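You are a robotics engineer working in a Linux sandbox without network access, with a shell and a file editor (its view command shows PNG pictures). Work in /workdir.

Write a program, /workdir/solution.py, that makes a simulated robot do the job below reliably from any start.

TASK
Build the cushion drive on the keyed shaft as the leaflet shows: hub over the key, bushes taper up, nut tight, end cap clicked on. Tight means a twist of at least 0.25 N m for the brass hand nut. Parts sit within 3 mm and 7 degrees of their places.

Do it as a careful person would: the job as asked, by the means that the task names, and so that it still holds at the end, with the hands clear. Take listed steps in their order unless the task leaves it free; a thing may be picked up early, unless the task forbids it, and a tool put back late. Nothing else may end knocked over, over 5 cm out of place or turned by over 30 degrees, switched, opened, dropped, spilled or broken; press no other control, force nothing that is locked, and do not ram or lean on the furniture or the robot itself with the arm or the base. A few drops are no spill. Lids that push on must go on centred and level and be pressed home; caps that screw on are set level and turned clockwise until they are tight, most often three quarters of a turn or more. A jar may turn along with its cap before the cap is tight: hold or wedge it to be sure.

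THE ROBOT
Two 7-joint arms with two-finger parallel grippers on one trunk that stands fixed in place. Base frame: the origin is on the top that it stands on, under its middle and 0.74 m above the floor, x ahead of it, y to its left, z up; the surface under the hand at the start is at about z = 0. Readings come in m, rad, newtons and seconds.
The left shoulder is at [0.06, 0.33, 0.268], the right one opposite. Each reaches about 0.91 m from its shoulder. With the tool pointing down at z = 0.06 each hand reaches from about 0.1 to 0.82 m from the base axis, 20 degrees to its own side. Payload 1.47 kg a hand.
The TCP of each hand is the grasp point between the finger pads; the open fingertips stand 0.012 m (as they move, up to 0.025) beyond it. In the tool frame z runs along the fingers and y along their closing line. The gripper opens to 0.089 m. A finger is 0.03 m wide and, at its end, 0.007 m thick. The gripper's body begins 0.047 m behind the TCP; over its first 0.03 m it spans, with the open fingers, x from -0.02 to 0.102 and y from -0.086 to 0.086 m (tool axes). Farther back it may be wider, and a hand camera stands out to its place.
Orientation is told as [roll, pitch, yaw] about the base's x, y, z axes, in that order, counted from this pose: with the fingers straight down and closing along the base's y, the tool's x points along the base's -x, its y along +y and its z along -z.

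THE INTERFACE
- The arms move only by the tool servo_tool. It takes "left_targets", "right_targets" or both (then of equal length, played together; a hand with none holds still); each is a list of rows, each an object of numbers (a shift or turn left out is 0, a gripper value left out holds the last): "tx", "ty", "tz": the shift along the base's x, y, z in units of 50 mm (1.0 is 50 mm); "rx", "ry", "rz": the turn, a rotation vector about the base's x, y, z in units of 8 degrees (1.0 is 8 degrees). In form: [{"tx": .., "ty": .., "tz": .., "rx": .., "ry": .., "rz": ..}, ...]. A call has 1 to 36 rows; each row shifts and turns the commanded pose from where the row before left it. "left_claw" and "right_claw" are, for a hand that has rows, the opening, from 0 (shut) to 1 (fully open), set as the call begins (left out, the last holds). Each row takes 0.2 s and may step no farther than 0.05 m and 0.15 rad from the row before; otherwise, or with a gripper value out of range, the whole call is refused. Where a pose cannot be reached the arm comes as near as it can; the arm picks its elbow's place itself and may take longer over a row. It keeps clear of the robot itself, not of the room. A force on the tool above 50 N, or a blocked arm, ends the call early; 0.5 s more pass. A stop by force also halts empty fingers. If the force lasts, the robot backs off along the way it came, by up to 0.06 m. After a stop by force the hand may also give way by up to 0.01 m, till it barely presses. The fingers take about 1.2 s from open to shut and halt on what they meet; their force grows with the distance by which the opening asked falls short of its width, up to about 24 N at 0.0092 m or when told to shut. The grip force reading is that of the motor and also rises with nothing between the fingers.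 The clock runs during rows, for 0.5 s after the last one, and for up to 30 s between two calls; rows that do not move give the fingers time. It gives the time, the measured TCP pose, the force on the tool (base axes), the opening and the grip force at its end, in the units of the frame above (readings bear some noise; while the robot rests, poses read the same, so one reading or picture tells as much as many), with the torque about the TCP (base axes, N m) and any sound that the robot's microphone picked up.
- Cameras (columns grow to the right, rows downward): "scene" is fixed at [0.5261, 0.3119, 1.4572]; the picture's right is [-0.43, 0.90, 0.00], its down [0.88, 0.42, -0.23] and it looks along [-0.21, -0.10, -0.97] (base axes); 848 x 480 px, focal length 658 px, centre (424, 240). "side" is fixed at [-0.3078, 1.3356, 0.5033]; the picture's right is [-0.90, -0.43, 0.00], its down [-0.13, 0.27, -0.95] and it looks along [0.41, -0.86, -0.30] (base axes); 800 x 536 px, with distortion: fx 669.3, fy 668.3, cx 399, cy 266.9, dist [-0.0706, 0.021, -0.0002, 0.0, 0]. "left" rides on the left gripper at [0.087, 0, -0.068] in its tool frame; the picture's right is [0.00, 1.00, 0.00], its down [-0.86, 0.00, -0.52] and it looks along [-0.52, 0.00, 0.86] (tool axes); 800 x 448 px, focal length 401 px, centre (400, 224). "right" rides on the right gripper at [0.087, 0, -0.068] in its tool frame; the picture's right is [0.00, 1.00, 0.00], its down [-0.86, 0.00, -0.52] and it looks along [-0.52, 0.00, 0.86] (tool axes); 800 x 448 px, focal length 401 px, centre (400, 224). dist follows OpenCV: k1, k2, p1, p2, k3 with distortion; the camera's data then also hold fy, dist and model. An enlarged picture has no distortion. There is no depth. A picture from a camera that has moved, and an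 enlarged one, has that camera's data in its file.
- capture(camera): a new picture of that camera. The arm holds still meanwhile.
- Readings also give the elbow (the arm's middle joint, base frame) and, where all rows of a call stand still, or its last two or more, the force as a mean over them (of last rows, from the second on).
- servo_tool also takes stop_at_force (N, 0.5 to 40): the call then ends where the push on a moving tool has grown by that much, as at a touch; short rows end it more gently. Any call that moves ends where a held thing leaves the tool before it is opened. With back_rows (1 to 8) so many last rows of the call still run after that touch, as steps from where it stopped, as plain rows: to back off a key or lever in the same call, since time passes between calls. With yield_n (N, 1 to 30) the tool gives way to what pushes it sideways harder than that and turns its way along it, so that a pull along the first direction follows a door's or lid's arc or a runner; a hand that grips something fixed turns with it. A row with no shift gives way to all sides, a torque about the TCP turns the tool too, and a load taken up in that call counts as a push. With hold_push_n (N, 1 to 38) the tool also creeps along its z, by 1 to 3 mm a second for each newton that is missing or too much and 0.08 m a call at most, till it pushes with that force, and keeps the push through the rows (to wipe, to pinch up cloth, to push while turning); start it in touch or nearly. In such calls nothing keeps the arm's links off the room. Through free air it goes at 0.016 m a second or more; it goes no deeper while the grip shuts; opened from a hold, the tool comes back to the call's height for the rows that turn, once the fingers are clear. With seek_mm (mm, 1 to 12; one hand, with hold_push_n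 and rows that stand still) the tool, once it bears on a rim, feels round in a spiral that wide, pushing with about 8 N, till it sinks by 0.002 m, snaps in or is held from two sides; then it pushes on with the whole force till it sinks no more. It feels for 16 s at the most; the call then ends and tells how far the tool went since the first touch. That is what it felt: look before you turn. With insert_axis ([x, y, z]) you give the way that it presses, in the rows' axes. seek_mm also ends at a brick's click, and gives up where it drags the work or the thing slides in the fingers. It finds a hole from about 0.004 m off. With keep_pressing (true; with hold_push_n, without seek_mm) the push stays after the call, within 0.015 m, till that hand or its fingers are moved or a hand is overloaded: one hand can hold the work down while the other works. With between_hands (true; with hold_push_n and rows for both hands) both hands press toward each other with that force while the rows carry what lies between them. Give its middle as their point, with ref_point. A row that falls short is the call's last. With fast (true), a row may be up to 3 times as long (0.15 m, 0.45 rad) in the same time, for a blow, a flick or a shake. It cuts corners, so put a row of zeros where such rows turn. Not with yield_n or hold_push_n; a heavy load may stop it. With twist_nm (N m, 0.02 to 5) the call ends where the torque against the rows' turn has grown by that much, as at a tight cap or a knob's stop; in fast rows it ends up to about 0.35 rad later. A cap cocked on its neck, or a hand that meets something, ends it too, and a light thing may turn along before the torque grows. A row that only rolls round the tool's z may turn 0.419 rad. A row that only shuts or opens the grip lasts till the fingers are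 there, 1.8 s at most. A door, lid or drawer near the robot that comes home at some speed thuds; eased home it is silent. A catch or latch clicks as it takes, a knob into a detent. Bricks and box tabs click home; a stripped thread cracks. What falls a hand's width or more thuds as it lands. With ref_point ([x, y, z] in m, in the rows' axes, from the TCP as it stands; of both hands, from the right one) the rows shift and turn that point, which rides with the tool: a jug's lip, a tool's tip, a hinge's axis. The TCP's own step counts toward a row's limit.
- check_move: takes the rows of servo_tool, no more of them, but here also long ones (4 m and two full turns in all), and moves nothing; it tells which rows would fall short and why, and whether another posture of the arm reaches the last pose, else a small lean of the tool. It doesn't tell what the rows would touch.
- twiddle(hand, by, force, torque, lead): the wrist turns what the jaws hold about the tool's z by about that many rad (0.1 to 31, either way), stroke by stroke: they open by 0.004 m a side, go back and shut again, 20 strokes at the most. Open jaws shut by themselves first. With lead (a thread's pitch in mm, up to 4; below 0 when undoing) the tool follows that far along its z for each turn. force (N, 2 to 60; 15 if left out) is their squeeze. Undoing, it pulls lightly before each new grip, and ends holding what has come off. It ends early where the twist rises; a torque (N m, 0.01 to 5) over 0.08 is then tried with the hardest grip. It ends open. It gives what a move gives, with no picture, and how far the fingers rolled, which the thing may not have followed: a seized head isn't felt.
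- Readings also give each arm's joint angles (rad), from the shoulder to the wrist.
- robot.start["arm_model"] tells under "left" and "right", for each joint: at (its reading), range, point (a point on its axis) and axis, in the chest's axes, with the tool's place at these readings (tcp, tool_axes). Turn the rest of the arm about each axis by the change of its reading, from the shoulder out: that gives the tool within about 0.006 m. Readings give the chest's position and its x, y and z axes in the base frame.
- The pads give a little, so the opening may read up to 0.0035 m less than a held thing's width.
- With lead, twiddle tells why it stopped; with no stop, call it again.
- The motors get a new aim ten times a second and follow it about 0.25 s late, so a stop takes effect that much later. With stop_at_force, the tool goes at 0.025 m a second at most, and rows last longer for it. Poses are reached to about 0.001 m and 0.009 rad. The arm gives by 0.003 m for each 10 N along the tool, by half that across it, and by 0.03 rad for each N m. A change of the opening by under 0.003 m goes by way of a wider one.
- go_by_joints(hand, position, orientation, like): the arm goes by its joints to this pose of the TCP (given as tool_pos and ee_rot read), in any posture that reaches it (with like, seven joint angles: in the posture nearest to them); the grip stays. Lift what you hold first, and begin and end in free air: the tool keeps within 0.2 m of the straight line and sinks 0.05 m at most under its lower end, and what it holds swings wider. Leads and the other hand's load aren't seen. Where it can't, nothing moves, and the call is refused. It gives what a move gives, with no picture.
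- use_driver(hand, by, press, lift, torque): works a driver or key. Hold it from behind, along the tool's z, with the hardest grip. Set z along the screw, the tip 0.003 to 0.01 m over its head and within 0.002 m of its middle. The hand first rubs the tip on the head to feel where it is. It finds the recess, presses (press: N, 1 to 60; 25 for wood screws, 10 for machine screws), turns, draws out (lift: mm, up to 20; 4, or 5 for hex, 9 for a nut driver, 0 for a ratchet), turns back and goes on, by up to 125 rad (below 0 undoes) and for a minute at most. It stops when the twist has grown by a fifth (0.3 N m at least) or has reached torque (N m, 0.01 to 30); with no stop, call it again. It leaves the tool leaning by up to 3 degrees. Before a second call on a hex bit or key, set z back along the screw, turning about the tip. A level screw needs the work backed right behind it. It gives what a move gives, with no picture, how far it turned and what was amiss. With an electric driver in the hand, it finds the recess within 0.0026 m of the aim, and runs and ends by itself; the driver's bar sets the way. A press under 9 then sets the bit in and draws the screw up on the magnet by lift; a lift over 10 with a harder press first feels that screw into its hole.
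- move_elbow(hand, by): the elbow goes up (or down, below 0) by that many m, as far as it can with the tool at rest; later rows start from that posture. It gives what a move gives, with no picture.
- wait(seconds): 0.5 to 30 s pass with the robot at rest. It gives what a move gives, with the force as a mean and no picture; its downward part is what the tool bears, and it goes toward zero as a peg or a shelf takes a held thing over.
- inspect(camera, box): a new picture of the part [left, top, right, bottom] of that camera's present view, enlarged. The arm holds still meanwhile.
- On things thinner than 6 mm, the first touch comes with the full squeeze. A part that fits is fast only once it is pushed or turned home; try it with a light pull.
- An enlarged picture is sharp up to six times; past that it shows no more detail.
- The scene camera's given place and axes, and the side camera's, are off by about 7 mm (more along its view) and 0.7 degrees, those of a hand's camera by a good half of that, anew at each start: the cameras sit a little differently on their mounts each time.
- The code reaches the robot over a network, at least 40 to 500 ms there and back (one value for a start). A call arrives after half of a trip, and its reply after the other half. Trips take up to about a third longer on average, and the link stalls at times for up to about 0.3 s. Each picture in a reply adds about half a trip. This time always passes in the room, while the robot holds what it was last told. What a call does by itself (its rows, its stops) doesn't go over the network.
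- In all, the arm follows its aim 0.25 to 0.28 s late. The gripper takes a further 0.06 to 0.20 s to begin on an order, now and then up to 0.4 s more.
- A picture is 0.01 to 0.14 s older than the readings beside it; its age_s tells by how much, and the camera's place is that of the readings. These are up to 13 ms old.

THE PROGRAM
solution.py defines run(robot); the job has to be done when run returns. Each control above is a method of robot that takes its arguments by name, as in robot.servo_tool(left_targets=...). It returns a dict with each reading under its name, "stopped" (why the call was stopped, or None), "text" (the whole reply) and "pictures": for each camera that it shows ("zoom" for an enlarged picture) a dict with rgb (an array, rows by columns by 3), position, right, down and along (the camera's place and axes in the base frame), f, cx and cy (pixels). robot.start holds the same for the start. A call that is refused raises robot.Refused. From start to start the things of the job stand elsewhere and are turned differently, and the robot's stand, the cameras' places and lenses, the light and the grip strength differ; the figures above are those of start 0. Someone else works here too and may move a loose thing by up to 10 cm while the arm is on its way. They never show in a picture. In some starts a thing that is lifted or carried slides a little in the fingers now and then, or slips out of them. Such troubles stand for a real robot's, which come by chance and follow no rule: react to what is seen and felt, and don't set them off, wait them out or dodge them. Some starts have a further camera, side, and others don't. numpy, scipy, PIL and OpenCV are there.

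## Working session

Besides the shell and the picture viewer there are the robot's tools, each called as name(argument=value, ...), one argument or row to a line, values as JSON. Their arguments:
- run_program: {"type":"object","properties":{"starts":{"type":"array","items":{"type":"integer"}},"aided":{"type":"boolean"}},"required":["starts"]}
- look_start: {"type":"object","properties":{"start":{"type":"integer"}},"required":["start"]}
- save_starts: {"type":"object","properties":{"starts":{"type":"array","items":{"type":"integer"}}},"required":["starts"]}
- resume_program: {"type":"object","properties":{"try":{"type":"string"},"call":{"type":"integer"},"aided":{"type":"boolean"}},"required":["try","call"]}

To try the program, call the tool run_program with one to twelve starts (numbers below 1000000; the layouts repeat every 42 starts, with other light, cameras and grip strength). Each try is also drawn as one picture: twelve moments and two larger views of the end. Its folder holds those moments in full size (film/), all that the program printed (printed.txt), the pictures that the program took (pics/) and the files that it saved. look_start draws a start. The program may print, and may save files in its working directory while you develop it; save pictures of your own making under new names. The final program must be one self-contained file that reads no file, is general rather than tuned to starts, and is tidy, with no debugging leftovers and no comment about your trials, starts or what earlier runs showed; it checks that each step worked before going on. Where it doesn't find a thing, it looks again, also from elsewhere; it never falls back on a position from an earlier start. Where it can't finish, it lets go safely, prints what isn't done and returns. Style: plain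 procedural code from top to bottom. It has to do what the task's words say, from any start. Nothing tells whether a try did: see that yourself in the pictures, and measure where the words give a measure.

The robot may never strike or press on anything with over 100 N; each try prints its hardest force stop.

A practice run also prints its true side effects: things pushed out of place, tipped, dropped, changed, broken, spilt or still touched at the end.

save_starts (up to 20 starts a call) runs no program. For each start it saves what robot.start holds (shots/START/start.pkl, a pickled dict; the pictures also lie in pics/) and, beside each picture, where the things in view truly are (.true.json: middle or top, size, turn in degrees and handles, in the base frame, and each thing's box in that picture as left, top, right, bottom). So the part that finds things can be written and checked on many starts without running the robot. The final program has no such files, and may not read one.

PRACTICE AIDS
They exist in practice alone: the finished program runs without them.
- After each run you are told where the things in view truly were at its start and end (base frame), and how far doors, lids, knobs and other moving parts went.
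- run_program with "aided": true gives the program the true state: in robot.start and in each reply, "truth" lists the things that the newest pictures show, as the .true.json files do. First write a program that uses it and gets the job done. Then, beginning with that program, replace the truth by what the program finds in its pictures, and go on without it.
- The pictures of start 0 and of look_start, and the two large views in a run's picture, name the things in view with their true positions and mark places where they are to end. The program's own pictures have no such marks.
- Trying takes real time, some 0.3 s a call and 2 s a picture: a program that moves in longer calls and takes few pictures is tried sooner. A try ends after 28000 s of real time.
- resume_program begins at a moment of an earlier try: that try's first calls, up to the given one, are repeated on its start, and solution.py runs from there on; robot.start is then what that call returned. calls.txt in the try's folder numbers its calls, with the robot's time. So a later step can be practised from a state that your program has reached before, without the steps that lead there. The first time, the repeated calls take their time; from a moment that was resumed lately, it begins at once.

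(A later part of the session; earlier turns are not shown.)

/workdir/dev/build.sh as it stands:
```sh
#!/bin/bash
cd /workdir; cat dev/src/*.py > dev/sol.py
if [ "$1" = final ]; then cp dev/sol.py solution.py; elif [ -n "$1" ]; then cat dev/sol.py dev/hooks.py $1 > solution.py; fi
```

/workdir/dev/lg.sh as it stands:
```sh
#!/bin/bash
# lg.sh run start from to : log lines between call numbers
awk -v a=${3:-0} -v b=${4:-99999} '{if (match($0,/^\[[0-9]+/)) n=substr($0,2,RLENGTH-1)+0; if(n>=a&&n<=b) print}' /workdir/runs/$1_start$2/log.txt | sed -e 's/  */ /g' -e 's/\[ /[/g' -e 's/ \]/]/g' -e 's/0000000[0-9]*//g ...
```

```bash
cd /workdir/dev; cat p_none.py; ./build.sh /workdir/dev/p_none.py; python3 -c "import ast;ast.parse(open('/workdir/solution.py').read())"
```

```text
(no output)
```

run_program(
  starts=[169,175,180,183,189,196,202],
)

```text
start 169: the program ran to its end; ended at 1324 s after 578 calls; force stops 0; side effects: none; picture: runs/031_start169/film.png
truly, at the start (base frame, m): small steel hub middle [0.492, 0.371, 0.023], turned 100.0 degrees; drive pin middle [0.299, 0.242, 0.018], turned 30.0 degrees; red rubber bush middle [0.417, 0.088, 0.011], turned 117.0 degrees; drive pin middle [0.355, 0.306, 0.018], turned -116.0 degrees; red rubber bush middle [0.354, 0.161, 0.011], turned 19.0 degrees; drive pin middle [0.465, 0.018, 0.018], turned -84.0 degrees; red rubber bush middle [0.479, 0.108, 0.011], turned -53.0 degrees; drive pin middle [0.212, 0.326, 0.018], turned 33.0 degrees; red rubber bush middle [0.485, -0.225, 0.011], turned 87.0 degrees; drive pin middle [0.464, 0.228, 0.018], turned 8.0 degrees; red rubber bush middle [0.296, 0.192, 0.011], turned -29.0 degrees; drive pin middle [0.298, 0.346, 0.018],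 turned 108.0 degrees; red rubber bush middle [0.303, -0.064, 0.011], turned -18.0 degrees; bronze bearing sleeve middle [0.127, 0.47, 0.019], turned -55.0 degrees; blue pulley middle [0.165, -0.142, 0.016], turned 142.0 degrees; thick steel washer middle [0.312, -0.219, 0.004], turned -122.0 degrees
truly, at the end (base frame, m): small steel hub middle [0.3, 0.05, 0.051], turned -88.0 degrees; drive pin middle [0.336, 0.072, 0.046], turned 12.0 degrees; red rubber bush middle [0.301, 0.008, 0.051], turned 96.0 degrees; drive pin middle [0.265, 0.028, 0.046], turned -157.0 degrees; red rubber bush middle [0.264, 0.029, 0.051], turned -9.0 degrees; drive pin middle [0.263, 0.07, 0.046], turned -103.0 degrees; red rubber bush middle [0.264, 0.07, 0.051], turned -70.0 degrees; drive pin middle [0.301, 0.008, 0.046], turned -26.0 degrees; red rubber bush middle [0.337, 0.03, 0.051], turned 117.0 degrees; drive pin middle [0.337, 0.03, 0.046], turned -17.0 degrees; red rubber bush middle [0.336, 0.072, 0.051], turned -42.0 degrees; drive pin middle [0.299, 0.092, 0.046], turned 60.0 degrees; red rubber bush middle [0.299, 0.092, 0.051], turned 26.0 degrees; bronze bearing sleeve middle [0.3, 0.05, 0.055], turned -179.0 degrees; blue pulley middle [0.3, 0.05, 0.057], turned 151.0 degrees; thick steel washer middle [0.3, 0.05, 0.078], turned -86.0 degrees
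The nut is tight: 0.45 N m.
The drive is built.
snapped True 1324 s, real 1501

start 175: the program ran to its end; ended at 998 s after 555 calls; force stops 0; side effects: none; picture: runs/031_start175/film.png
truly, at the start (base frame, m): small steel hub middle [0.168, 0.044, 0.023], turned 55.0 degrees; drive pin middle [0.49, 0.325, 0.018], turned -56.0 degrees; red rubber bush middle [0.409, -0.041, 0.011], turned 148.0 degrees; drive pin middle [0.499, 0.097, 0.018], turned 38.0 degrees; red rubber bush middle [0.369, 0.177, 0.011], turned -17.0 degrees; drive pin middle [0.345, 0.221, 0.018], turned 161.0 degrees; red rubber bush middle [0.318, -0.384, 0.011], turned -94.0 degrees; drive pin middle [0.268, 0.2, 0.018], turned 78.0 degrees; red rubber bush middle [0.314, 0.08, 0.011], turned -103.0 degrees; drive pin middle [0.469, 0.185, 0.018], turned -44.0 degrees; red rubber bush middle [0.192, -0.225, 0.011], turned 147.0 degrees; drive pin middle [0.307, 0.288, 0.018], turned -96.0 degrees; red rubber bush middle [0.382, -0.368, 0.011], turned -12.0 degrees; bronze bearing sleeve middle [0.317, 0.444, 0.019], turned -48.0 degrees; blue pulley middle [0.315, -0.242, 0.016], turned -61.0 degrees; thick steel washer middle [0.044, -0.143, 0.004], turned -68.0 degrees
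truly, at the end (base frame, m): small steel hub middle [0.3, -0.05, 0.051], turned -89.0 degrees; drive pin middle [0.301, -0.092, 0.046], turned -109.0 degrees; red rubber bush middle [0.263, -0.03, 0.051], turned 168.0 degrees; drive pin middle [0.263, -0.03, 0.046], turned 7.0 degrees; red rubber bush middle [0.264, -0.072, 0.051], turned -21.0 degrees; drive pin middle [0.264, -0.072, 0.046], turned 126.0 degrees; red rubber bush middle [0.337, -0.071, 0.051], turned -36.0 degrees; drive pin middle [0.337, -0.07, 0.046], turned 51.0 degrees; red rubber bush middle [0.299, -0.008, 0.051], turned -104.0 degrees; drive pin middle [0.336, -0.028, 0.046], turned -72.0 degrees; red rubber bush middle [0.336, -0.029, 0.051], turned 138.0 degrees; drive pin middle [0.299, -0.008, 0.046], turned -137.0 degrees; red rubber bush middle [0.301, -0.092, 0.051], turned 40.0 degrees; blue pulley middle [0.3, -0.051, 0.057], turned -30.0 degrees; thick steel washer middle [0.3, -0.05, 0.079], turned -133.0 degrees; black spacer middle [0.3, -0.05, 0.09], turned 133.0 degrees
The nut is tight: 0.36 N m.
The drive is built.
snapped True 998 s, real 1263

start 180: the program ran to its end; ended at 1027 s after 563 calls; force stops 0; side effects: none; picture: runs/031_start180/film.png
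truly, at the start (base frame, m): small steel hub middle [0.215, 0.61, 0.023], turned 18.0 degrees; drive pin middle [0.403, 0.17, 0.008], turned -170.0 degrees; red rubber bush middle [0.292, 0.297, 0.011], turned 59.0 degrees; drive pin middle [0.485, 0.303, 0.018], turned -61.0 degrees; red rubber bush middle [0.377, -0.207, 0.011], turned 7.0 degrees; drive pin middle [0.187, 0.463, 0.018], turned 111.0 degrees; red rubber bush middle [0.179, 0.168, 0.011], turned 142.0 degrees; drive pin middle [0.196, 0.21, 0.018], turned -76.0 degrees; red rubber bush middle [0.499, 0.183, 0.011], turned 169.0 degrees; drive pin middle [0.192, 0.05, 0.018], turned -103.0 degrees; red rubber bush middle [0.135, 0.141, 0.011], turned -1.0 degrees; drive pin middle [0.445, 0.58, 0.018], turned -64.0 degrees; red rubber bush middle [0.442, 0.071, 0.011], turned 70.0 degrees; bronze bearing sleeve middle [0.328, 0.542, 0.019], turned -93.0 degrees; blue pulley middle [0.265, -0.064, 0.016], turned 2.0 degrees; black spacer middle [0.541, -0.14, 0.008], turned -9.0 degrees
truly, at the end (base frame, m): small steel hub middle [0.3, 0.15, 0.051], turned -88.0 degrees; drive pin middle [0.336, 0.172, 0.046], turned 78.0 degrees; red rubber bush middle [0.336, 0.171, 0.051], turned 37.0 degrees; drive pin middle [0.299, 0.192, 0.046], turned -89.0 degrees; red rubber bush middle [0.263, 0.17, 0.051], turned 32.0 degrees; drive pin middle [0.337, 0.13, 0.046], turned 34.0 degrees; red rubber bush middle [0.337, 0.129, 0.051], turned 165.0 degrees; drive pin middle [0.301, 0.108, 0.046], turned -74.0 degrees; red rubber bush middle [0.299, 0.192, 0.051], turned 158.0 degrees; drive pin middle [0.264, 0.128, 0.046], turned -75.0 degrees; red rubber bush middle [0.301, 0.108, 0.051], turned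 10.0 degrees; drive pin middle [0.263, 0.17, 0.046], turned -140.0 degrees; red rubber bush middle [0.264, 0.128, 0.051], turned 61.0 degrees; bronze bearing sleeve middle [0.3, 0.15, 0.055], turned -161.0 degrees; blue pulley middle [0.3, 0.149, 0.057], turned 30.0 degrees; thick steel washer middle [0.3, 0.15, 0.078], turned -21.0 degrees
The nut is tight: 0.45 N m.
The drive is built.
snapped True 1027 s, real 1282

start 183: the program ran to its end; ended at 1213 s after 642 calls; force stops 0; side effects: none; picture: runs/031_start183/film.png
truly, at the start (base frame, m): small steel hub middle [0.287, 0.258, 0.023], turned 174.0 degrees; drive pin middle [0.481, 0.448, 0.018], turned -83.0 degrees; red rubber bush middle [0.302, 0.164, 0.011], turned 36.0 degrees; drive pin middle [0.473, 0.139, 0.018], turned 1.0 degrees; red rubber bush middle [0.442, 0.007, 0.011], turned -25.0 degrees; drive pin middle [0.437, -0.034, 0.018], turned 25.0 degrees; red rubber bush middle [0.469, 0.077, 0.011], turned 54.0 degrees; drive pin middle [0.508, 0.375, 0.018], turned -67.0 degrees; red rubber bush middle [0.197, 0.062, 0.011], turned 153.0 degrees; drive pin middle [0.569, 0.433, 0.018], turned -48.0 degrees; red rubber bush middle [0.481, -0.109, 0.011], turned -13.0 degrees; drive pin middle [0.169, 0.3, 0.008], turned 68.0 degrees; red rubber bush middle [0.308, -0.328, 0.011], turned 127.0 degrees; bronze bearing sleeve middle [0.138, 0.225, 0.019], turned -155.0 degrees; blue pulley middle [0.207, -0.125, 0.016], turned 30.0 degrees; thick steel washer middle [0.379, -0.255, 0.004], turned -28.0 degrees
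truly, at the end (base frame, m): small steel hub middle [0.3, 0.05, 0.051], turned -90.0 degrees; drive pin middle [0.3, 0.092, 0.046], turned -143.0 degrees; red rubber bush middle [0.3, 0.092, 0.051], turned 27.0 degrees; drive pin middle [0.336, 0.029, 0.046], turned -15.0 degrees; red rubber bush middle [0.336, 0.029, 0.051], turned -28.0 degrees; drive pin middle [0.264, 0.071, 0.046], turned 17.0 degrees; red rubber bush middle [0.336, 0.071, 0.051], turned 41.0 degrees; drive pin middle [0.337, 0.071, 0.046], turned -121.0 degrees; red rubber bush middle [0.263, 0.029, 0.051], turned 155.0 degrees; drive pin middle [0.3, 0.008, 0.046], turned -120.0 degrees; red rubber bush middle [0.3, 0.007, 0.051], turned 19.0 degrees; drive pin middle [0.263, 0.029, 0.046], turned -131.0 degrees; red rubber bush middle [0.263, 0.071, 0.051], turned -174.0 degrees; bronze bearing sleeve middle [0.3, 0.05, 0.055], turned -158.0 degrees; blue pulley middle [0.299, 0.05, 0.057], turned 30.0 degrees; thick steel washer middle [0.3, 0.05, 0.078], turned 19.0 degrees
The nut is tight: 0.34 N m.
The drive is built.
snapped True 1212 s, real 1366

start 189: the program ran to its end; ended at 1452 s after 682 calls; force stops 1, the hardest at 50 N; side effects: none; picture: runs/031_start189/film.png
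truly, at the start (base frame, m): small steel hub middle [0.06, 0.169, 0.023], turned 126.0 degrees; drive pin middle [0.395, 0.507, 0.018], turned -45.0 degrees; red rubber bush middle [0.203, 0.09, 0.011], turned 142.0 degrees; drive pin middle [0.408, 0.434, 0.018], turned -71.0 degrees; red rubber bush middle [0.454, -0.028, 0.011], turned 6.0 degrees; drive pin middle [0.422, 0.582, 0.018], turned -86.0 degrees; red rubber bush middle [0.074, 0.057, 0.011], turned -141.0 degrees; drive pin middle [0.2, 0.313, 0.018], turned -31.0 degrees; red rubber bush middle [0.463, 0.196, 0.011], turned 97.0 degrees; drive pin middle [0.31, 0.536, 0.008], turned -79.0 degrees; red rubber bush middle [0.275, 0.349, 0.011], turned -150.0 degrees; drive pin middle [0.406, 0.124, 0.018], turned -114.0 degrees; red rubber bush middle [0.474, -0.078, 0.011], turned 67.0 degrees; bronze bearing sleeve middle [0.249, 0.548, 0.019], turned -3.0 degrees; blue pulley middle [0.278, -0.012, 0.016], turned -87.0 degrees; thick steel washer middle [0.427, -0.177, 0.004], turned -135.0 degrees
truly, at the end (base frame, m): small steel hub middle [0.25, 0.2, 0.051], turned -89.0 degrees; drive pin middle [0.214, 0.178, 0.046], turned -119.0 degrees; red rubber bush middle [0.251, 0.158, 0.051], turned 156.0 degrees; drive pin middle [0.286, 0.222, 0.046], turned -121.0 degrees; red rubber bush middle [0.249, 0.242, 0.051], turned 103.0 degrees; drive pin middle [0.213, 0.22, 0.046], turned -178.0 degrees; red rubber bush middle [0.286, 0.221, 0.051], turned -149.0 degrees; drive pin middle [0.251, 0.158, 0.046], turned -69.0 degrees; red rubber bush middle [0.214, 0.179, 0.051], turned 69.0 degrees; drive pin middle [0.287, 0.18, 0.046], turned -170.0 degrees; red rubber bush middle [0.287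, 0.18, 0.051], turned 173.0 degrees; drive pin middle [0.249, 0.242, 0.046], turned -111.0 degrees; red rubber bush middle [0.213, 0.221, 0.051], turned -54.0 degrees; bronze bearing sleeve middle [0.25, 0.2, 0.055], turned -82.0 degrees; blue pulley middle [0.25, 0.2, 0.057], turned -90.0 degrees; thick steel washer middle [0.25, 0.2, 0.078], turned -95.0 degrees
The nut is tight: 0.54 N m.
The drive is built.
snapped True 1452 s, real 1679

start 196: the program ran to its end; ended at 1281 s after 580 calls; force stops 0; side effects: none; picture: runs/031_start196/film.png
truly, at the start (base frame, m): small steel hub middle [0.08, 0.163, 0.023], turned -46.0 degrees; drive pin middle [0.358, 0.384, 0.018], turned 113.0 degrees; red rubber bush middle [0.428, -0.107, 0.011], turned -92.0 degrees; drive pin middle [0.445, 0.206, 0.018], turned -97.0 degrees; red rubber bush middle [0.189, -0.338, 0.011], turned 19.0 degrees; drive pin middle [0.407, 0.282, 0.018], turned 63.0 degrees; red rubber bush middle [0.426, -0.165, 0.011], turned 119.0 degrees; drive pin middle [0.316, 0.221, 0.018], turned 160.0 degrees; red rubber bush middle [0.361, -0.204, 0.011], turned -118.0 degrees; drive pin middle [0.075, 0.415, 0.018], turned -134.0 degrees; red rubber bush middle [0.422, -0.02, 0.011], turned 101.0 degrees; drive pin middle [0.262, 0.293, 0.018], turned 147.0 degrees; red rubber bush middle [0.39, -0.272, 0.011], turned 78.0 degrees; bronze bearing sleeve middle [0.434, 0.43, 0.019], turned 51.0 degrees; blue pulley middle [0.229, -0.223, 0.016], turned -6.0 degrees; thick steel washer middle [0.12, -0.028, 0.004], turned 94.0 degrees
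truly, at the end (base frame, m): small steel hub middle [0.25, 0.0, 0.051], turned -91.0 degrees; drive pin middle [0.214, 0.022, 0.046], turned 50.0 degrees; red rubber bush middle [0.214, 0.022, 0.051], turned -63.0 degrees; drive pin middle [0.249, -0.042, 0.046], turned -129.0 degrees; red rubber bush middle [0.287, 0.021, 0.051], turned 84.0 degrees; drive pin middle [0.286, -0.021, 0.046], turned 10.0 degrees; red rubber bush middle [0.251, 0.042, 0.051], turned 154.0 degrees; drive pin middle [0.251, 0.042, 0.046], turned 122.0 degrees; red rubber bush middle [0.25, -0.042, 0.051], turned -81.0 degrees; drive pin middle [0.287, 0.021, 0.046], turned 129.0 degrees; red rubber bush middle [0.286, -0.021, 0.051], turned 121.0 degrees; drive pin middle [0.213, -0.02, 0.046], turned 76.0 degrees; red rubber bush middle [0.214, -0.02, 0.051], turned 125.0 degrees; bronze bearing sleeve middle [0.25, 0.0, 0.055], turned -24.0 degrees; blue pulley middle [0.25, 0.001, 0.057], turned 30.0 degrees; thick steel washer middle [0.25, 0.0, 0.078], turned 76.0 degrees
The nut is tight: 0.40 N m.
The drive is built.
snapped True 1280 s, real 1479

start 202: the program ran to its end; ended at 1005 s after 559 calls; force stops 0; side effects: none; picture: runs/031_start202/film.png
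truly, at the start (base frame, m): small steel hub middle [0.115, 0.143, 0.023], turned 31.0 degrees; drive pin middle [0.517, 0.47, 0.018], turned -177.0 degrees; red rubber bush middle [0.414, 0.094, 0.011], turned 143.0 degrees; drive pin middle [0.258, 0.41, 0.018], turned -118.0 degrees; red rubber bush middle [0.442, -0.053, 0.011], turned 24.0 degrees; drive pin middle [0.241, 0.46, 0.018], turned 135.0 degrees; red rubber bush middle [0.474, 0.132, 0.011], turned 13.0 degrees; drive pin middle [0.237, 0.29, 0.018], turned 133.0 degrees; red rubber bush middle [0.109, 0.031, 0.011], turned -91.0 degrees; drive pin middle [0.475, 0.304, 0.018], turned 52.0 degrees; red rubber bush middle [0.519, 0.247, 0.011], turned -22.0 degrees; drive pin middle [0.059, 0.259, 0.018], turned -142.0 degrees; red rubber bush middle [0.407, 0.154, 0.011], turned -44.0 degrees; bronze bearing sleeve middle [0.319, 0.325, 0.019], turned -72.0 degrees; blue pulley middle [0.28, -0.053, 0.016], turned -102.0 degrees; thick steel washer middle [0.35, -0.187, 0.004], turned -174.0 degrees
truly, at the end (base frame, m): small steel hub middle [0.3, 0.15, 0.051], turned -92.0 degrees; drive pin middle [0.264, 0.172, 0.046], turned 121.0 degrees; red rubber bush middle [0.299, 0.108, 0.051], turned 134.0 degrees; drive pin middle [0.299, 0.108, 0.046], turned 171.0 degrees; red rubber bush middle [0.264, 0.172, 0.051], turned 34.0 degrees; drive pin middle [0.263, 0.13, 0.046], turned 22.0 degrees; red rubber bush middle [0.263, 0.13, 0.051], turned -5.0 degrees; drive pin middle [0.336, 0.128, 0.046], turned 115.0 degrees; red rubber bush middle [0.336, 0.128, 0.051], turned -66.0 degrees; drive pin middle [0.301, 0.192, 0.046], turned 31.0 degrees; red rubber bush middle [0.301, 0.192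, 0.051], turned -39.0 degrees; drive pin middle [0.337, 0.17, 0.046], turned -83.0 degrees; red rubber bush middle [0.337, 0.17, 0.051], turned -46.0 degrees; bronze bearing sleeve middle [0.3, 0.15, 0.055], turned -99.0 degrees; blue pulley middle [0.3, 0.15, 0.057], turned -90.0 degrees; thick steel washer middle [0.3, 0.15, 0.079], turned -158.0 degrees
The nut is tight: 0.42 N m.
The drive is built.
snapped True 1005 s, real 1269
```

```bash
cd /workdir/dev; grep -l leant ../runs/031_start*/log.txt; grep -h "centre_on_key" ../runs/031_start*/log.txt | cut -c1-140; python3 odd.py 031 189 | cut -c1-260 | head -50
```

```text
[430 904] <centre_on_key 0.0s> yaw 2.3 -> 0.2 M [ 0.   -0.05  0.05]
[424 681] <centre_on_key 0.0s> yaw 2.4 -> 0.1 M [ 0.08 -0.02  0.04]
[415 672] <centre_on_key 0.0s> yaw 2.3 -> 0.2 M [0.05 0.   0.03]
[470 784] <centre_on_key 0.0s> yaw -0.0 -> -0.0 M [0.   0.01 0.03]
[510 989] <centre_on_key 0.0s> yaw 1.4 -> 0.0 M [ 0.01 -0.04  0.  ]
[435 866] <centre_on_key 0.0s> yaw -1.2 -> -0.2 M [0.04 0.02 0.02]
[410 626] <centre_on_key 0.0s> yaw -3.2 -> -0.3 M [ 0.05 -0.08 -0.06]
== 189 seeks {'bush': 3, 'pulley': 1, 'washer': 1, 'spacer': 2, 'nut': 1}
   pin [93 196] <choose_plan> pin left cost 0.65 open 0.026 lean 3 pick [0.2994 0.5358 0.0308] to pin [142.4 20. 10.3] t 97.0 hd 0 yaw 180.0 m 0.00
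   pin [115 266] <choose_plan> pin left cost 5.01 open 0.026 lean 57 pick [0.1717 0.0317 0.0281] to drive
   pin [240 478] servo_tool stopped: stopped in row 4 (left hand): the held thing left the tool []
   pin [240 478] move left [0.217 0.219 0.1] SHORT err [207.1 351. -8.1] [-4. -2. 1621.] F [0.5 -0.2 0.7] w 0.0 {'speed': 0.15}
   pin [253 502] <find_again> ['pin [422.8 586.4 -0.] t 0.0 hd -157 yaw 0.0 m 0.73']
   pin [264 520] servo_tool stopped: stopped in row 1 (left hand): the held thing left the tool []
   pin [264 520] move left [0.217 0.219 0.1] SHORT err [206.4 377.4 -3.7] [0. -0. 1663.] F [0. 0.1 0.3] w 0.0 {'speed': 0.15}
   pin [277 543] <find_again> ['pin [421.5 592.1 0.] t 0.0 hd 50 yaw -0.0 m 0.73']
   sleeve [444 860] servo_tool stopped: stopped in row 15 (left hand): the held thing left the tool []
   sleeve [444 860] move left [0.25 0.2 0.193] SHORT err [15.3 188.1 -98.1] [0. -12. 803.] F [-0.3 -0.1 0.4] w 0.0 {'speed': 0.15}
   sleeve [457 882] <find_again> ['sleeve [270.7 441.5 -0.] t 0.0 hd -170 yaw -0.0 m 0.73']
   washer [526 1018] servo_tool stopped: stopped in row 17 (left hand): the held thing left the tool []
   washer [526 1018] move left [0.25 0.2 0.168] SHORT err [118.8 -213.8 -98.] [13. -8. -273.] F [-0.2 0.3 0.1] w 0.0 {'speed': 0.15}
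   washer [540 1046] <find_again> ['washer [393.2 -70. 0.] t 0.0 hd 104 yaw -0.0 m 0.81']
   spacer [587 1157] <insert> False off seat [-0.4 -0.1 6.9]
   spacer [591 1164] <measure_held> False shift(tool) [-2.57 0.45 1.35] turn [-0.1 16.9 0.3] spacer [249.2 200.6 140.8] t 17.2 hd 29 yaw 54.4 m 0.25 None
```

```bash
cd /workdir/dev; python3 odd.py 031 169 175 180 183 196 202 | cut -c1-200 | head -70
```

```text
== 169 seeks {'pin': 1, 'bush': 4, 'cap': 1}
   cap [563 1294] <measure_held> False shift(tool) [-0.49 0.04 1.12] turn [-0. -23.9 -0.] cap [297.6 53.8 141.9] t 23.7 hd -45 yaw -15.3 m 0.44 None
== 175 seeks {'bush': 3}
== 180 seeks {'pin': 1, 'bush': 4, 'spacer': 1}
== 183 seeks {'pin': 1, 'bush': 2, 'spacer': 1}
   pin [93 184] <choose_plan> pin left cost 5.75 open 0.026 lean 37 pick [0.1855 0.2956 0.0318] to drive
   pin [105 206] servo_tool stopped: stopped in row 14 (left hand): the held thing left the tool []
   pin [105 206] move left [0.242 0.016 0.088] SHORT err [-10.1 162.1 8.3] [110. 1563. -114.] F [0.9 0.3 -1.] w 0.0002 {'speed': 0.15}
   pin [118 224] <find_again> ['pin [507.7 373.7 -0.] t 0.0 hd 130 yaw 0.0 m 0.54', 'pin [481.1 447.8 -0.] t 0.0 hd 112 yaw -0.0 m 0.51', 'pin [436.7 -34.7 -0.] t 0.0 hd 97 yaw 
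   pin [118 224] <choose_plan> pin left cost 5.76 open 0.026 lean 37 pick [0.2525 0.2386 0.0318] to drive
   bush [334 551] servo_tool stopped: stopped in row 10 (left hand): the held thing left the tool []
   bush [334 551] move left [0.337 0.028 0.113] SHORT err [1.9 -0.2 0.9] [-7. -8. -2.] F [-0.2 -0.2 -0.3] w 0.0 {'speed': 0.15}
   bush [347 570] <find_again> ['bush [481.1 -109.2 -0.] t 0.0 hd 53 yaw -0.0 m 0.70', 'bush [307.8 -328.4 0.] t 0.0 hd -68 yaw -0.0 m 0.66', 'bush [383.9 6.9 0.] t 0.0 hd 43 yaw
   spacer [511 851] servo_tool stopped: stopped in row 20 (right hand): the held thing left the tool []
   spacer [511 851] move right [0.3 0.05 0.172] SHORT err [57.5 -132.9 -93.5] [7. 3. -275.] F [-0.9 0.7 0.6] w 0.0 {'speed': 0.15}
   spacer [524 872] <find_again> ['spacer [363.4 -172.9 -0.] t 0.0 hd -112 yaw -0.0 m 0.61']
== 196 seeks {'bush': 3, 'nut': 1, 'cap': 1}
   pin [136 275] <find_again> ['pin [357.4 383.6 0.] t 0.0 hd 46 yaw 0.0 m 0.68', 'pin [406.2 281.4 -0.] t 0.0 hd 99 yaw 0.0 m 0.64', 'pin [444.2 205.4 0.] t 0.0 hd 24 yaw 0.0 m
   pin [136 275] <choose_plan> pin left cost 5.80 open 0.026 lean 57 pick [0.2691 0.2494 0.0281] to drive
   cap [562 1246] <measure_held> False shift(tool) [-0.15 0.16 0.8] turn [-0. -19.6 0.] cap [246.1 2.3 141.8] t 19.6 hd -60 yaw -17.1 m 0.42 None
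   cap [565 1252] <measure_held> False shift(tool) [-0.79 0.14 0.62] turn [-0. -5. -0.] cap [249. 1.6 141.3] t 5.2 hd -59 yaw -19.0 m 0.49 None
== 202 seeks {'pin': 1, 'bush': 2, 'washer': 1, 'spacer': 1}
   nut [461 714] <choose_plan> nut right cost 1.95 open 0.053 lean 10 pick [0.2294 -0.2646 0.0309] to nut [180. -120. 0.] t 0.0 hd 0 yaw 0.0 m 0.00
```

```bash
cd /workdir/dev; W=260 ./lg.sh 031 189 576 612 | grep -v "look \|CHECKP"; grep -n "stops so far\|hardest\|overload\|force on" ../runs/031_start189/log.txt | head -5 | cut -c1-400; grep -i "force" ../runs/031_start189/printed.txt | head
```

```text
[576 1128] move left [0.163 -0.097 0.081] ok err [-0.2 0.9 1.] [1. 2. 1.] F [0.7 0.1 -0.7] w 0.032 {'speed': 0.1} 
[576 1128] <plan_put 0.1s> lean 0 seat [0.25 0.2 0.0822]
[577 1135] move left [0.25 0.2 0.171] ok err [-0.2 -0.1 -1.] [-1. -3. 5.] F [-0.5 -0.1 -1.] w 0.032 {'speed': 0.15} 
[579 1136] <measure_held 0.3s> True shift(tool) [1.36 0.04 0.] turn [0. 0. -0.] spacer [248.6 199.2 141.6] tilt 0.2 hd 161 yaw 39.2 m 0.39 None
[579 1136] <measure_seat 0.0s> moved [0. 0. 0.]
[580 1138] move left [0.252 0.2 0.163] ok err [-0.3 0.4 0.2] [-3. -4. -0.] F [-0.1 -0.7 -0.8] w 0.032 {'speed': 0.05} 
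[581 1140] move left [0.252 0.2 0.129] ok err [-1.1 0.6 0.9] [-1. -3. -0.] F [0.1 0.2 -0.2] w 0.032 {'saf': 7} 
[582 1142] move left [0.253 0.2 0.128] ok err [-1.6 0.1 0.7] [-1. -3. -0.] F [-0.4 0.4 -0.5] w 0.032 {'saf': 7} 
[583 1143] move left [0.253 0.2 0.128] ok err [0.1 -0.4 1.5] [-1. -3. -0.] F [0.6 0.1 -0.7] w 0.032 {'saf': 7} 
[584 1144] move left [0.251 0.201 0.127] ok err [0.4 -0.5 0.7] [-1. -3. -0.] F [0.5 0.3 -1.1] w 0.032 {'saf': 7} 
[585 1145] servo_tool stopped: stopped in row 1 (left hand): the force on the tool changed by as much as was asked []
[585 1145] move left [0.251 0.201 0.107] SHORT err [0.4 -0.7 17.] [-1. -3. -0.] F [0.1 -0.4 0.8] w 0.032 {'saf': 8} 
[586 1152] servo_tool stopped: stopped in row 1 (left hand): it sank and bears again, or is held from two sides [('the left tool went since the first touch', [-0.0019, 0.0002, -0.0027])]
[586 1152] move left [0.252 0.2 0.124] SHORT err [-1.6 0.4 -6.2] [-9. -30. -7.] F [-0.4 0.2 -0.1] w 0.032 {'hold_push_n': 12, 'seek_mm': 2, 'insert_axis': [0, 0, -1]} 
[587 1157] servo_tool stopped: stopped in row 1 (left hand): it sank and bears again, or is held from two sides [('the left tool went since the first touch', [0.0, 0.0004, -0.0002])]
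[587 1157] move left [0.25 0.2 0.118] SHORT err [0.1 0.4 -0.2] [-13. 1. -0.] F [0. -0.6 0.1] w 0.032 {'hold_push_n': 12, 'seek_mm': 4, 'insert_axis': [0, 0, -1]} 
[587 1157] <insert 0.0s> False off seat [-0.4 -0.1 6.9]
[588 1159] move left [0.25 0.2 0.171] ok err [-1.4 0.5 -1.7] [0. 7. 3.] F [0.3 0.4 -1.3] w 0.032 {'speed': 0.05} 
[588 1159] <plan_put 0.1s> lean 0 seat [0.25 0.2 0.0822]
[589 1162] move left [0.251 0.201 0.171] ok err [-0.5 0.3 -0.6] [-2. 4. -6.] F [0.2 -0.8 -0.7] w 0.032 {'speed': 0.15} 
[591 1164] <measure_held 0.3s> False shift(tool) [-2.57 0.45 1.35] turn [-0.1 16.9 0.3] spacer [249.2 200.6 140.8] tilt 17.2 hd 29 yaw 54.4 m 0.25 None
[591 1164] <plan_put 0.1s> lean 17 seat [0.25 0.2 0.0822]
[592 1169] move left [0.252 0.193 0.171] ok err [-0.7 0.4 -1.] [-1. -1. -0.] F [-0.8 -0.4 -0.7] w 0.032 {'speed': 0.15} 
[594 1170] <measure_held 0.3s> True shift(tool) [0.12 -0.07 0.] turn [-0. 0. 0.3] spacer [249.4 200.2 141.4] tilt 0.1 hd 66 yaw 128.4 m 0.38 None
[594 1170] <measure_seat 0.0s> moved [0. 0. 0.]
[595 1172] move left [0.252 0.193 0.163] ok err [-0.8 0.9 -1.1] [-2. 1. 0.] F [-0.2 -0.3 -1.] w 0.032 {'speed': 0.05} 
[596 1174] move left [0.252 0.193 0.129] ok err [-1.7 0.2 0.6] [-2. 1. 0.] F [0.5 -0.6 -0.7] w 0.032 {'saf': 7} 
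[597 1175] move left [0.254 0.193 0.128] ok err [-1.3 0.1 0.3] [-2. 1. 0.] F [0. 0.2 -0.9] w 0.032 {'saf': 7} 
[598 1176] move left [0.253 0.193 0.129] ok err [-1. 0. -0.1] [-2. 1. 0.] F [0.1 0.1 -1.3] w 0.032 {'saf': 7} 
[599 1178] servo_tool stopped: stopped in row 1 (left hand): the force on the tool changed by as much as was asked []
[599 1178] move left [0.253 0.193 0.108] SHORT err [-1.4 0.6 2.4] [-2. 1. 0.] F [0.5 0.2 0.6] w 0.032 {'saf': 8} 
[599 1178] <insert 0.0s> True off seat [-0.1 0.5 -0.6]
[600 1180] move left [0.252 0.194 0.11] ok err [0. 0. 0.] [0. 0. 0.] F [0.7 0.4 0.8] w 0.0521 {'width': np.float64(0.0518)} 
[601 1182] move left [0.252 0.194 0.186] ok err [0.7 -0.1 -1.5] [-1. -0. -0.] F [-0.4 0.8 0.6] w 0.0521 {'speed': 0.1} 
[603 1183] <check_seated 0.2s> True spacer [250.3 198.9 82.2] tilt 0.0 hd -111 yaw 0.0 m 0.43 None
[603 1183] <choose_plan 0.4s> nut left cost 0.51 open 0.053 lean 0 pick [0.3594 0.1819 0.0283] to drive
[604 1185] move left [0.253 0.194 0.21] ok err [1.1 0.8 -0.2] [-2. -0. 0.] F [-0.2 0.8 1.8] w 0.0521 Mz -0.03
[605 1187] gbj left [0.359 0.182 0.21] ok err [0.6 -0.1 -0.3] [1. 4. 2.] F [0.4 0.9 -0.1] w 0.0521 Mz 0.03
[606 1189] move left [0.359 0.182 0.098] ok err [0. -0.5 -0.8] [-1. -6. 1.] F [-0.7 0.5 0.2] w 0.0529 {'width': 0.0532} Mz 0.01
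[608 1190] <inspect_part 0.2s> True nut [359.5 181.7 0.] tilt 0.0 hd 26 yaw 0.0 m 0.56 moved [0.1 -0.2 0.] None
[610 1193] move left [0.359 0.182 0.048] ok err [-0.7 -0.7 0.4] [-0. -4. 1.] F [0. -0.8 0.] w 0.0529 {'speed': 0.1} Mz -0.01
[611 1194] move left [0.359 0.182 0.028] ok err [-0.7 0.2 1.1] [0. -4. 1.] F [1. -0.1 -0.3] w 0.0529 {'saf': 7} Mz -0.01
[612 1197] move left [0.359 0.182 0.028] ok err [-0.6 0.1 0.8] [-2. -5. 1.] F [-0.4 0. -1.1] w 0.0399 {'width': 0} Mz 0.01
95:[89 192]     servo_tool stopped: stopped in row 2 (left hand): the force on the tool changed by as much as was asked []
123:[113 263]     servo_tool stopped: stopped in row 1 (left hand): the force on the tool changed by as much as was asked []
148:[133 302]     servo_tool stopped: stopped in row 1 (left hand): the force on the tool changed by as much as was asked []
176:[156 338]     servo_tool stopped: stopped in row 1 (left hand): the force on the tool changed by as much as was asked []
203:[178 370]     servo_tool stopped: stopped in row 1 (left hand): the force on the tool changed by as much as was asked []
```

```bash
cd /workdir/dev; W=230 ./lg.sh 031 169 556 578 | grep -v "look \|CHECKP"; echo; W=230 ./lg.sh 031 196 556 580 | grep -v "look \|CHECKP"
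```

```text
[556 1280] move left [0.182 0.266 0.033] ok err [-0.9 -0. 0.2] [-3. -2. 1.] F [0. 0.9 -0.1] w 0.0332 {'saf': 7} 
[557 1281] move left [0.182 0.265 0.032] ok err [0.3 -0.5 0.7] [-3. -2. 1.] F [-1.4 0.2 0.7] w 0.0332 {'saf': 7} 
[558 1282] move left [0.181 0.265 0.032] ok err [0.1 0.7 -0.3] [-3. -2. 1.] F [0.1 -0.7 0.4] w 0.0332 {'saf': 7} 
[559 1284] move left [0.181 0.265 0.032] ok err [-0. 0.7 -0.4] [-3. -2. 1.] F [-0.3 0.8 -0.6] w 0.0189 {'width': 0} 
[560 1286] move left [0.194 0.259 0.082] ok err [0.2 1.7 -3.1] [-3. -1. 1.] F [-0.8 0.3 -0.3] w 0.0189 {'speed': 0.1} 
[560 1286] <plan_put 0.1s> lean 20 seat [0.3003 0.0503 0.12]
[561 1292] move left [0.296 0.054 0.174] ok err [0.3 0.3 -0.3] [-0. -0. -2.] F [0.5 0.2 -0.8] w 0.0189 {'speed': 0.15} 
[563 1294] <measure_held 0.2s> False shift(tool) [-0.49 0.04 1.12] turn [-0. -23.9 -0.] cap [297.6 53.8 141.9] tilt 23.7 hd -45 yaw -15.3 m 0.44 None
[563 1294] <plan_put 0.1s> lean 4 seat [0.3003 0.0503 0.12]
[564 1299] move left [0.291 0.06 0.171] ok err [-0.1 0.8 -0.6] [4. 2. 6.] F [-0.1 0.6 0.4] w 0.0189 {'speed': 0.15} 
[566 1301] <measure_held 0.2s> True shift(tool) [-0.04 -0.04 -0.] turn [-0. -0. -0.] cap [300.2 51.2 141.8] tilt 0.3 hd -68 yaw -17.0 m 0.54 None
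[566 1301] <measure_seat 0.0s> moved [0. 0. 0.]
[567 1303] move left [0.29 0.06 0.16] ok err [-0.6 -0.4 0.2] [4. 2. -2.] F [-0.3 0.2 0.9] w 0.0189 {'saf': 7} 
[568 1304] move left [0.291 0.06 0.16] ok err [0.4 0.4 -0.5] [4. 2. -0.] F [-0.1 -0.8 0.] w 0.0189 {'saf': 7} 
[569 1306] move left [0.29 0.059 0.161] ok err [0.1 0.4 -1.1] [4. 1. -2.] F [0.3 0.5 0.7] w 0.0189 {'saf': 7} 
[570 1307] move left [0.29 0.059 0.161] ok err [-0.2 0.3 -0.7] [4. 2. -0.] F [0.9 0.5 0.1] w 0.0189 {'saf': 7} 
[571 1309] servo_tool stopped: stopped in row 1 (left hand): the force on the tool changed by as much as was asked []
[571 1309] move left [0.29 0.059 0.146] SHORT err [-0.3 0.1 11.8] [4. 2. -0.] F [0.7 -0.1 0.6] w 0.0189 {'saf': 8} 
[572 1312] servo_tool stopped: stopped in row 1 (left hand): it sank and bears again, or is held from two sides [('the left tool went since the first touch', [-0.0014, 0.0014, -0.0093]), ('heard', 'snap')]
[572 1312] move left [0.29 0.06 0.158] SHORT err [-1.1 1.2 -12.4] [-13. -13. -1.] F [0.2 -1.2 -0.3] w 0.0189 {'hold_push_n': 12, 'seek_mm': 2, 'insert_axis': [0, 0, -1]} 
[572 1312] <insert 0.0s> True off seat [-1.1 0.6 -2.6]
[573 1314] move left [0.289 0.061 0.145] ok err [0. 0. 0.] [0. 0. 0.] F [-0.3 0. 0.7] w 0.0391 {'width': np.float64(0.039)} 
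[574 1316] move left [0.289 0.061 0.22] ok err [1.1 -1.1 0.1] [-1. -1. -0.] F [-0.2 0.2 -1.] w 0.0391 {'speed': 0.1} 
[576 1318] <check_seated 0.1s> True cap [300.1 50.2 120.] tilt 0.0 hd -43 yaw -0.0 m 0.64 None
[577 1322] gbj left [0.06 0.77 0.42] ok err [-0.1 0.3 0.6] [2. 0. 2.] F [0.3 -0.4 0.5] w 0.0391 
[578 1324] move left [0.06 0.77 0.42] ok err [0.2 -0.9 0.3] [2. 2. -0.] F [-0.3 0. -0.2] w 0.0888 {'width': 0.089} 

[556 1233] move left [0.187 0.218 0.051] ok err [0.6 0.6 -0.4] [-1. 1. 3.] F [0.2 -1.5 0.1] w 0.0333 {'speed': 0.1} 
[557 1234] move left [0.182 0.223 0.032] ok err [0.1 0.4 0.7] [-3. -0. 3.] F [-0.7 0.7 0.7] w 0.0333 {'saf': 7} 
[558 1236] move left [0.182 0.223 0.032] ok err [0.1 0.4 0.8] [-3. -0. 3.] F [-0.7 0.3 0.7] w 0.0187 {'width': 0} 
[559 1238] move left [0.192 0.214 0.082] ok err [0.3 -1. 0.7] [-3. -0. 3.] F [0.1 0.1 -0.4] w 0.0187 {'speed': 0.1} 
[559 1238] <plan_put 0.1s> lean 20 seat [0.2494 -0. 0.12]
[560 1244] move left [0.247 0.004 0.175] ok err [-1.5 -0.6 -0.4] [-1. 2. 0.] F [-0.1 0.2 0.] w 0.0187 {'speed': 0.15} 
[562 1246] <measure_held 0.2s> False shift(tool) [-0.15 0.16 0.8] turn [-0. -19.6 0.] cap [246.1 2.3 141.8] tilt 19.6 hd -60 yaw -17.1 m 0.42 None
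[562 1246] <plan_put 0.1s> lean 0 seat [0.2494 -0. 0.12]
[563 1250] move left [0.243 0.011 0.173] ok err [0.6 0.5 -0.4] [2. 1. -5.] F [-0.9 0.3 0.] w 0.0187 {'speed': 0.15} 
[565 1252] <measure_held 0.2s> False shift(tool) [-0.79 0.14 0.62] turn [-0. -5. -0.] cap [249. 1.6 141.3] tilt 5.2 hd -59 yaw -19.0 m 0.49 None
[565 1252] <plan_put 0.1s> lean 5 seat [0.2494 -0. 0.12]
[566 1255] move left [0.243 0.012 0.173] ok err [0.3 0.1 -0.6] [-4. 6. -6.] F [-0.3 -0.4 -0.4] w 0.0187 {'speed': 0.15} 
[568 1257] <measure_held 0.2s> True shift(tool) [-0.18 0.15 -0.] turn [-0. 0. -0.] cap [249.2 -0.1 141.7] tilt 0.4 hd 35 yaw -19.1 m 0.59 None
[568 1257] <measure_seat 0.0s> moved [0. 0. 0.]
[569 1259] move left [0.243 0.012 0.162] ok err [0.3 -0.7 -0.6] [-4. 6. 0.] F [0.6 -0.4 0.] w 0.0187 {'saf': 7} 
[570 1260] move left [0.243 0.013 0.163] ok err [0.1 -0. -0.2] [-4. 6. 0.] F [-0.5 -0.2 0.8] w 0.0187 {'saf': 7} 
[571 1261] move left [0.243 0.012 0.162] ok err [0.2 -0.6 0.1] [-4. 6. 0.] F [0.5 0.9 -0.4] w 0.0187 {'saf': 7} 
[572 1262] move left [0.243 0.013 0.162] ok err [0.3 -1.1 0.5] [-4. 6. 0.] F [1. -0.2 -0.6] w 0.0187 {'saf': 7} 
[573 1264] servo_tool stopped: stopped in row 1 (left hand): the force on the tool changed by as much as was asked []
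[573 1264] move left [0.243 0.013 0.147] SHORT err [0.7 -1. 11.3] [-5. 1. -2.] F [-0.7 0.7 -0.5] w 0.0187 {'saf': 8} 
[574 1270] servo_tool stopped: stopped in row 1 (left hand): it sank and bears again, or is held from two sides [('the left tool went since the first touch', [-0.0018, 0.0022, -0.0098]), ('heard', 'snap')]
[574 1270] move left [0.244 0.012 0.158] SHORT err [-1.2 1.9 -11.8] [-22. -12. -3.] F [-1. 0.8 1.7] w 0.0187 {'hold_push_n': 12, 'seek_mm': 2, 'insert_axis': [0, 0, -1]} 
[574 1270] <insert 0.0s> True off seat [-0.2 0.8 -3.5]
[575 1272] move left [0.242 0.014 0.146] ok err [0. 0. -0.1] [-1. 2. -0.] F [0. 0.6 0.2] w 0.0393 {'width': np.float64(0.039)} 
[576 1273] move left [0.242 0.014 0.221] ok err [0. 0.9 -0.8] [-1. 2. 2.] F [1.1 -0.1 -0.1] w 0.0393 {'speed': 0.1} 
[578 1274] <check_seated 0.1s> True cap [249.1 0.1 120.] tilt 0.0 hd 4 yaw 0.0 m 0.58 None
[579 1279] gbj left [0.06 0.77 0.42] ok err [-0.2 -0.1 0.1] [2. -0. -2.] F [-0.5 0.7 0.] w 0.0393 
[580 1280] move left [0.06 0.77 0.42] ok err [-0.2 -0.1 0.] [2. 2. 7.] F [0.1 -0.2 0.2] w 0.0762 {'width': 0.089} 
```

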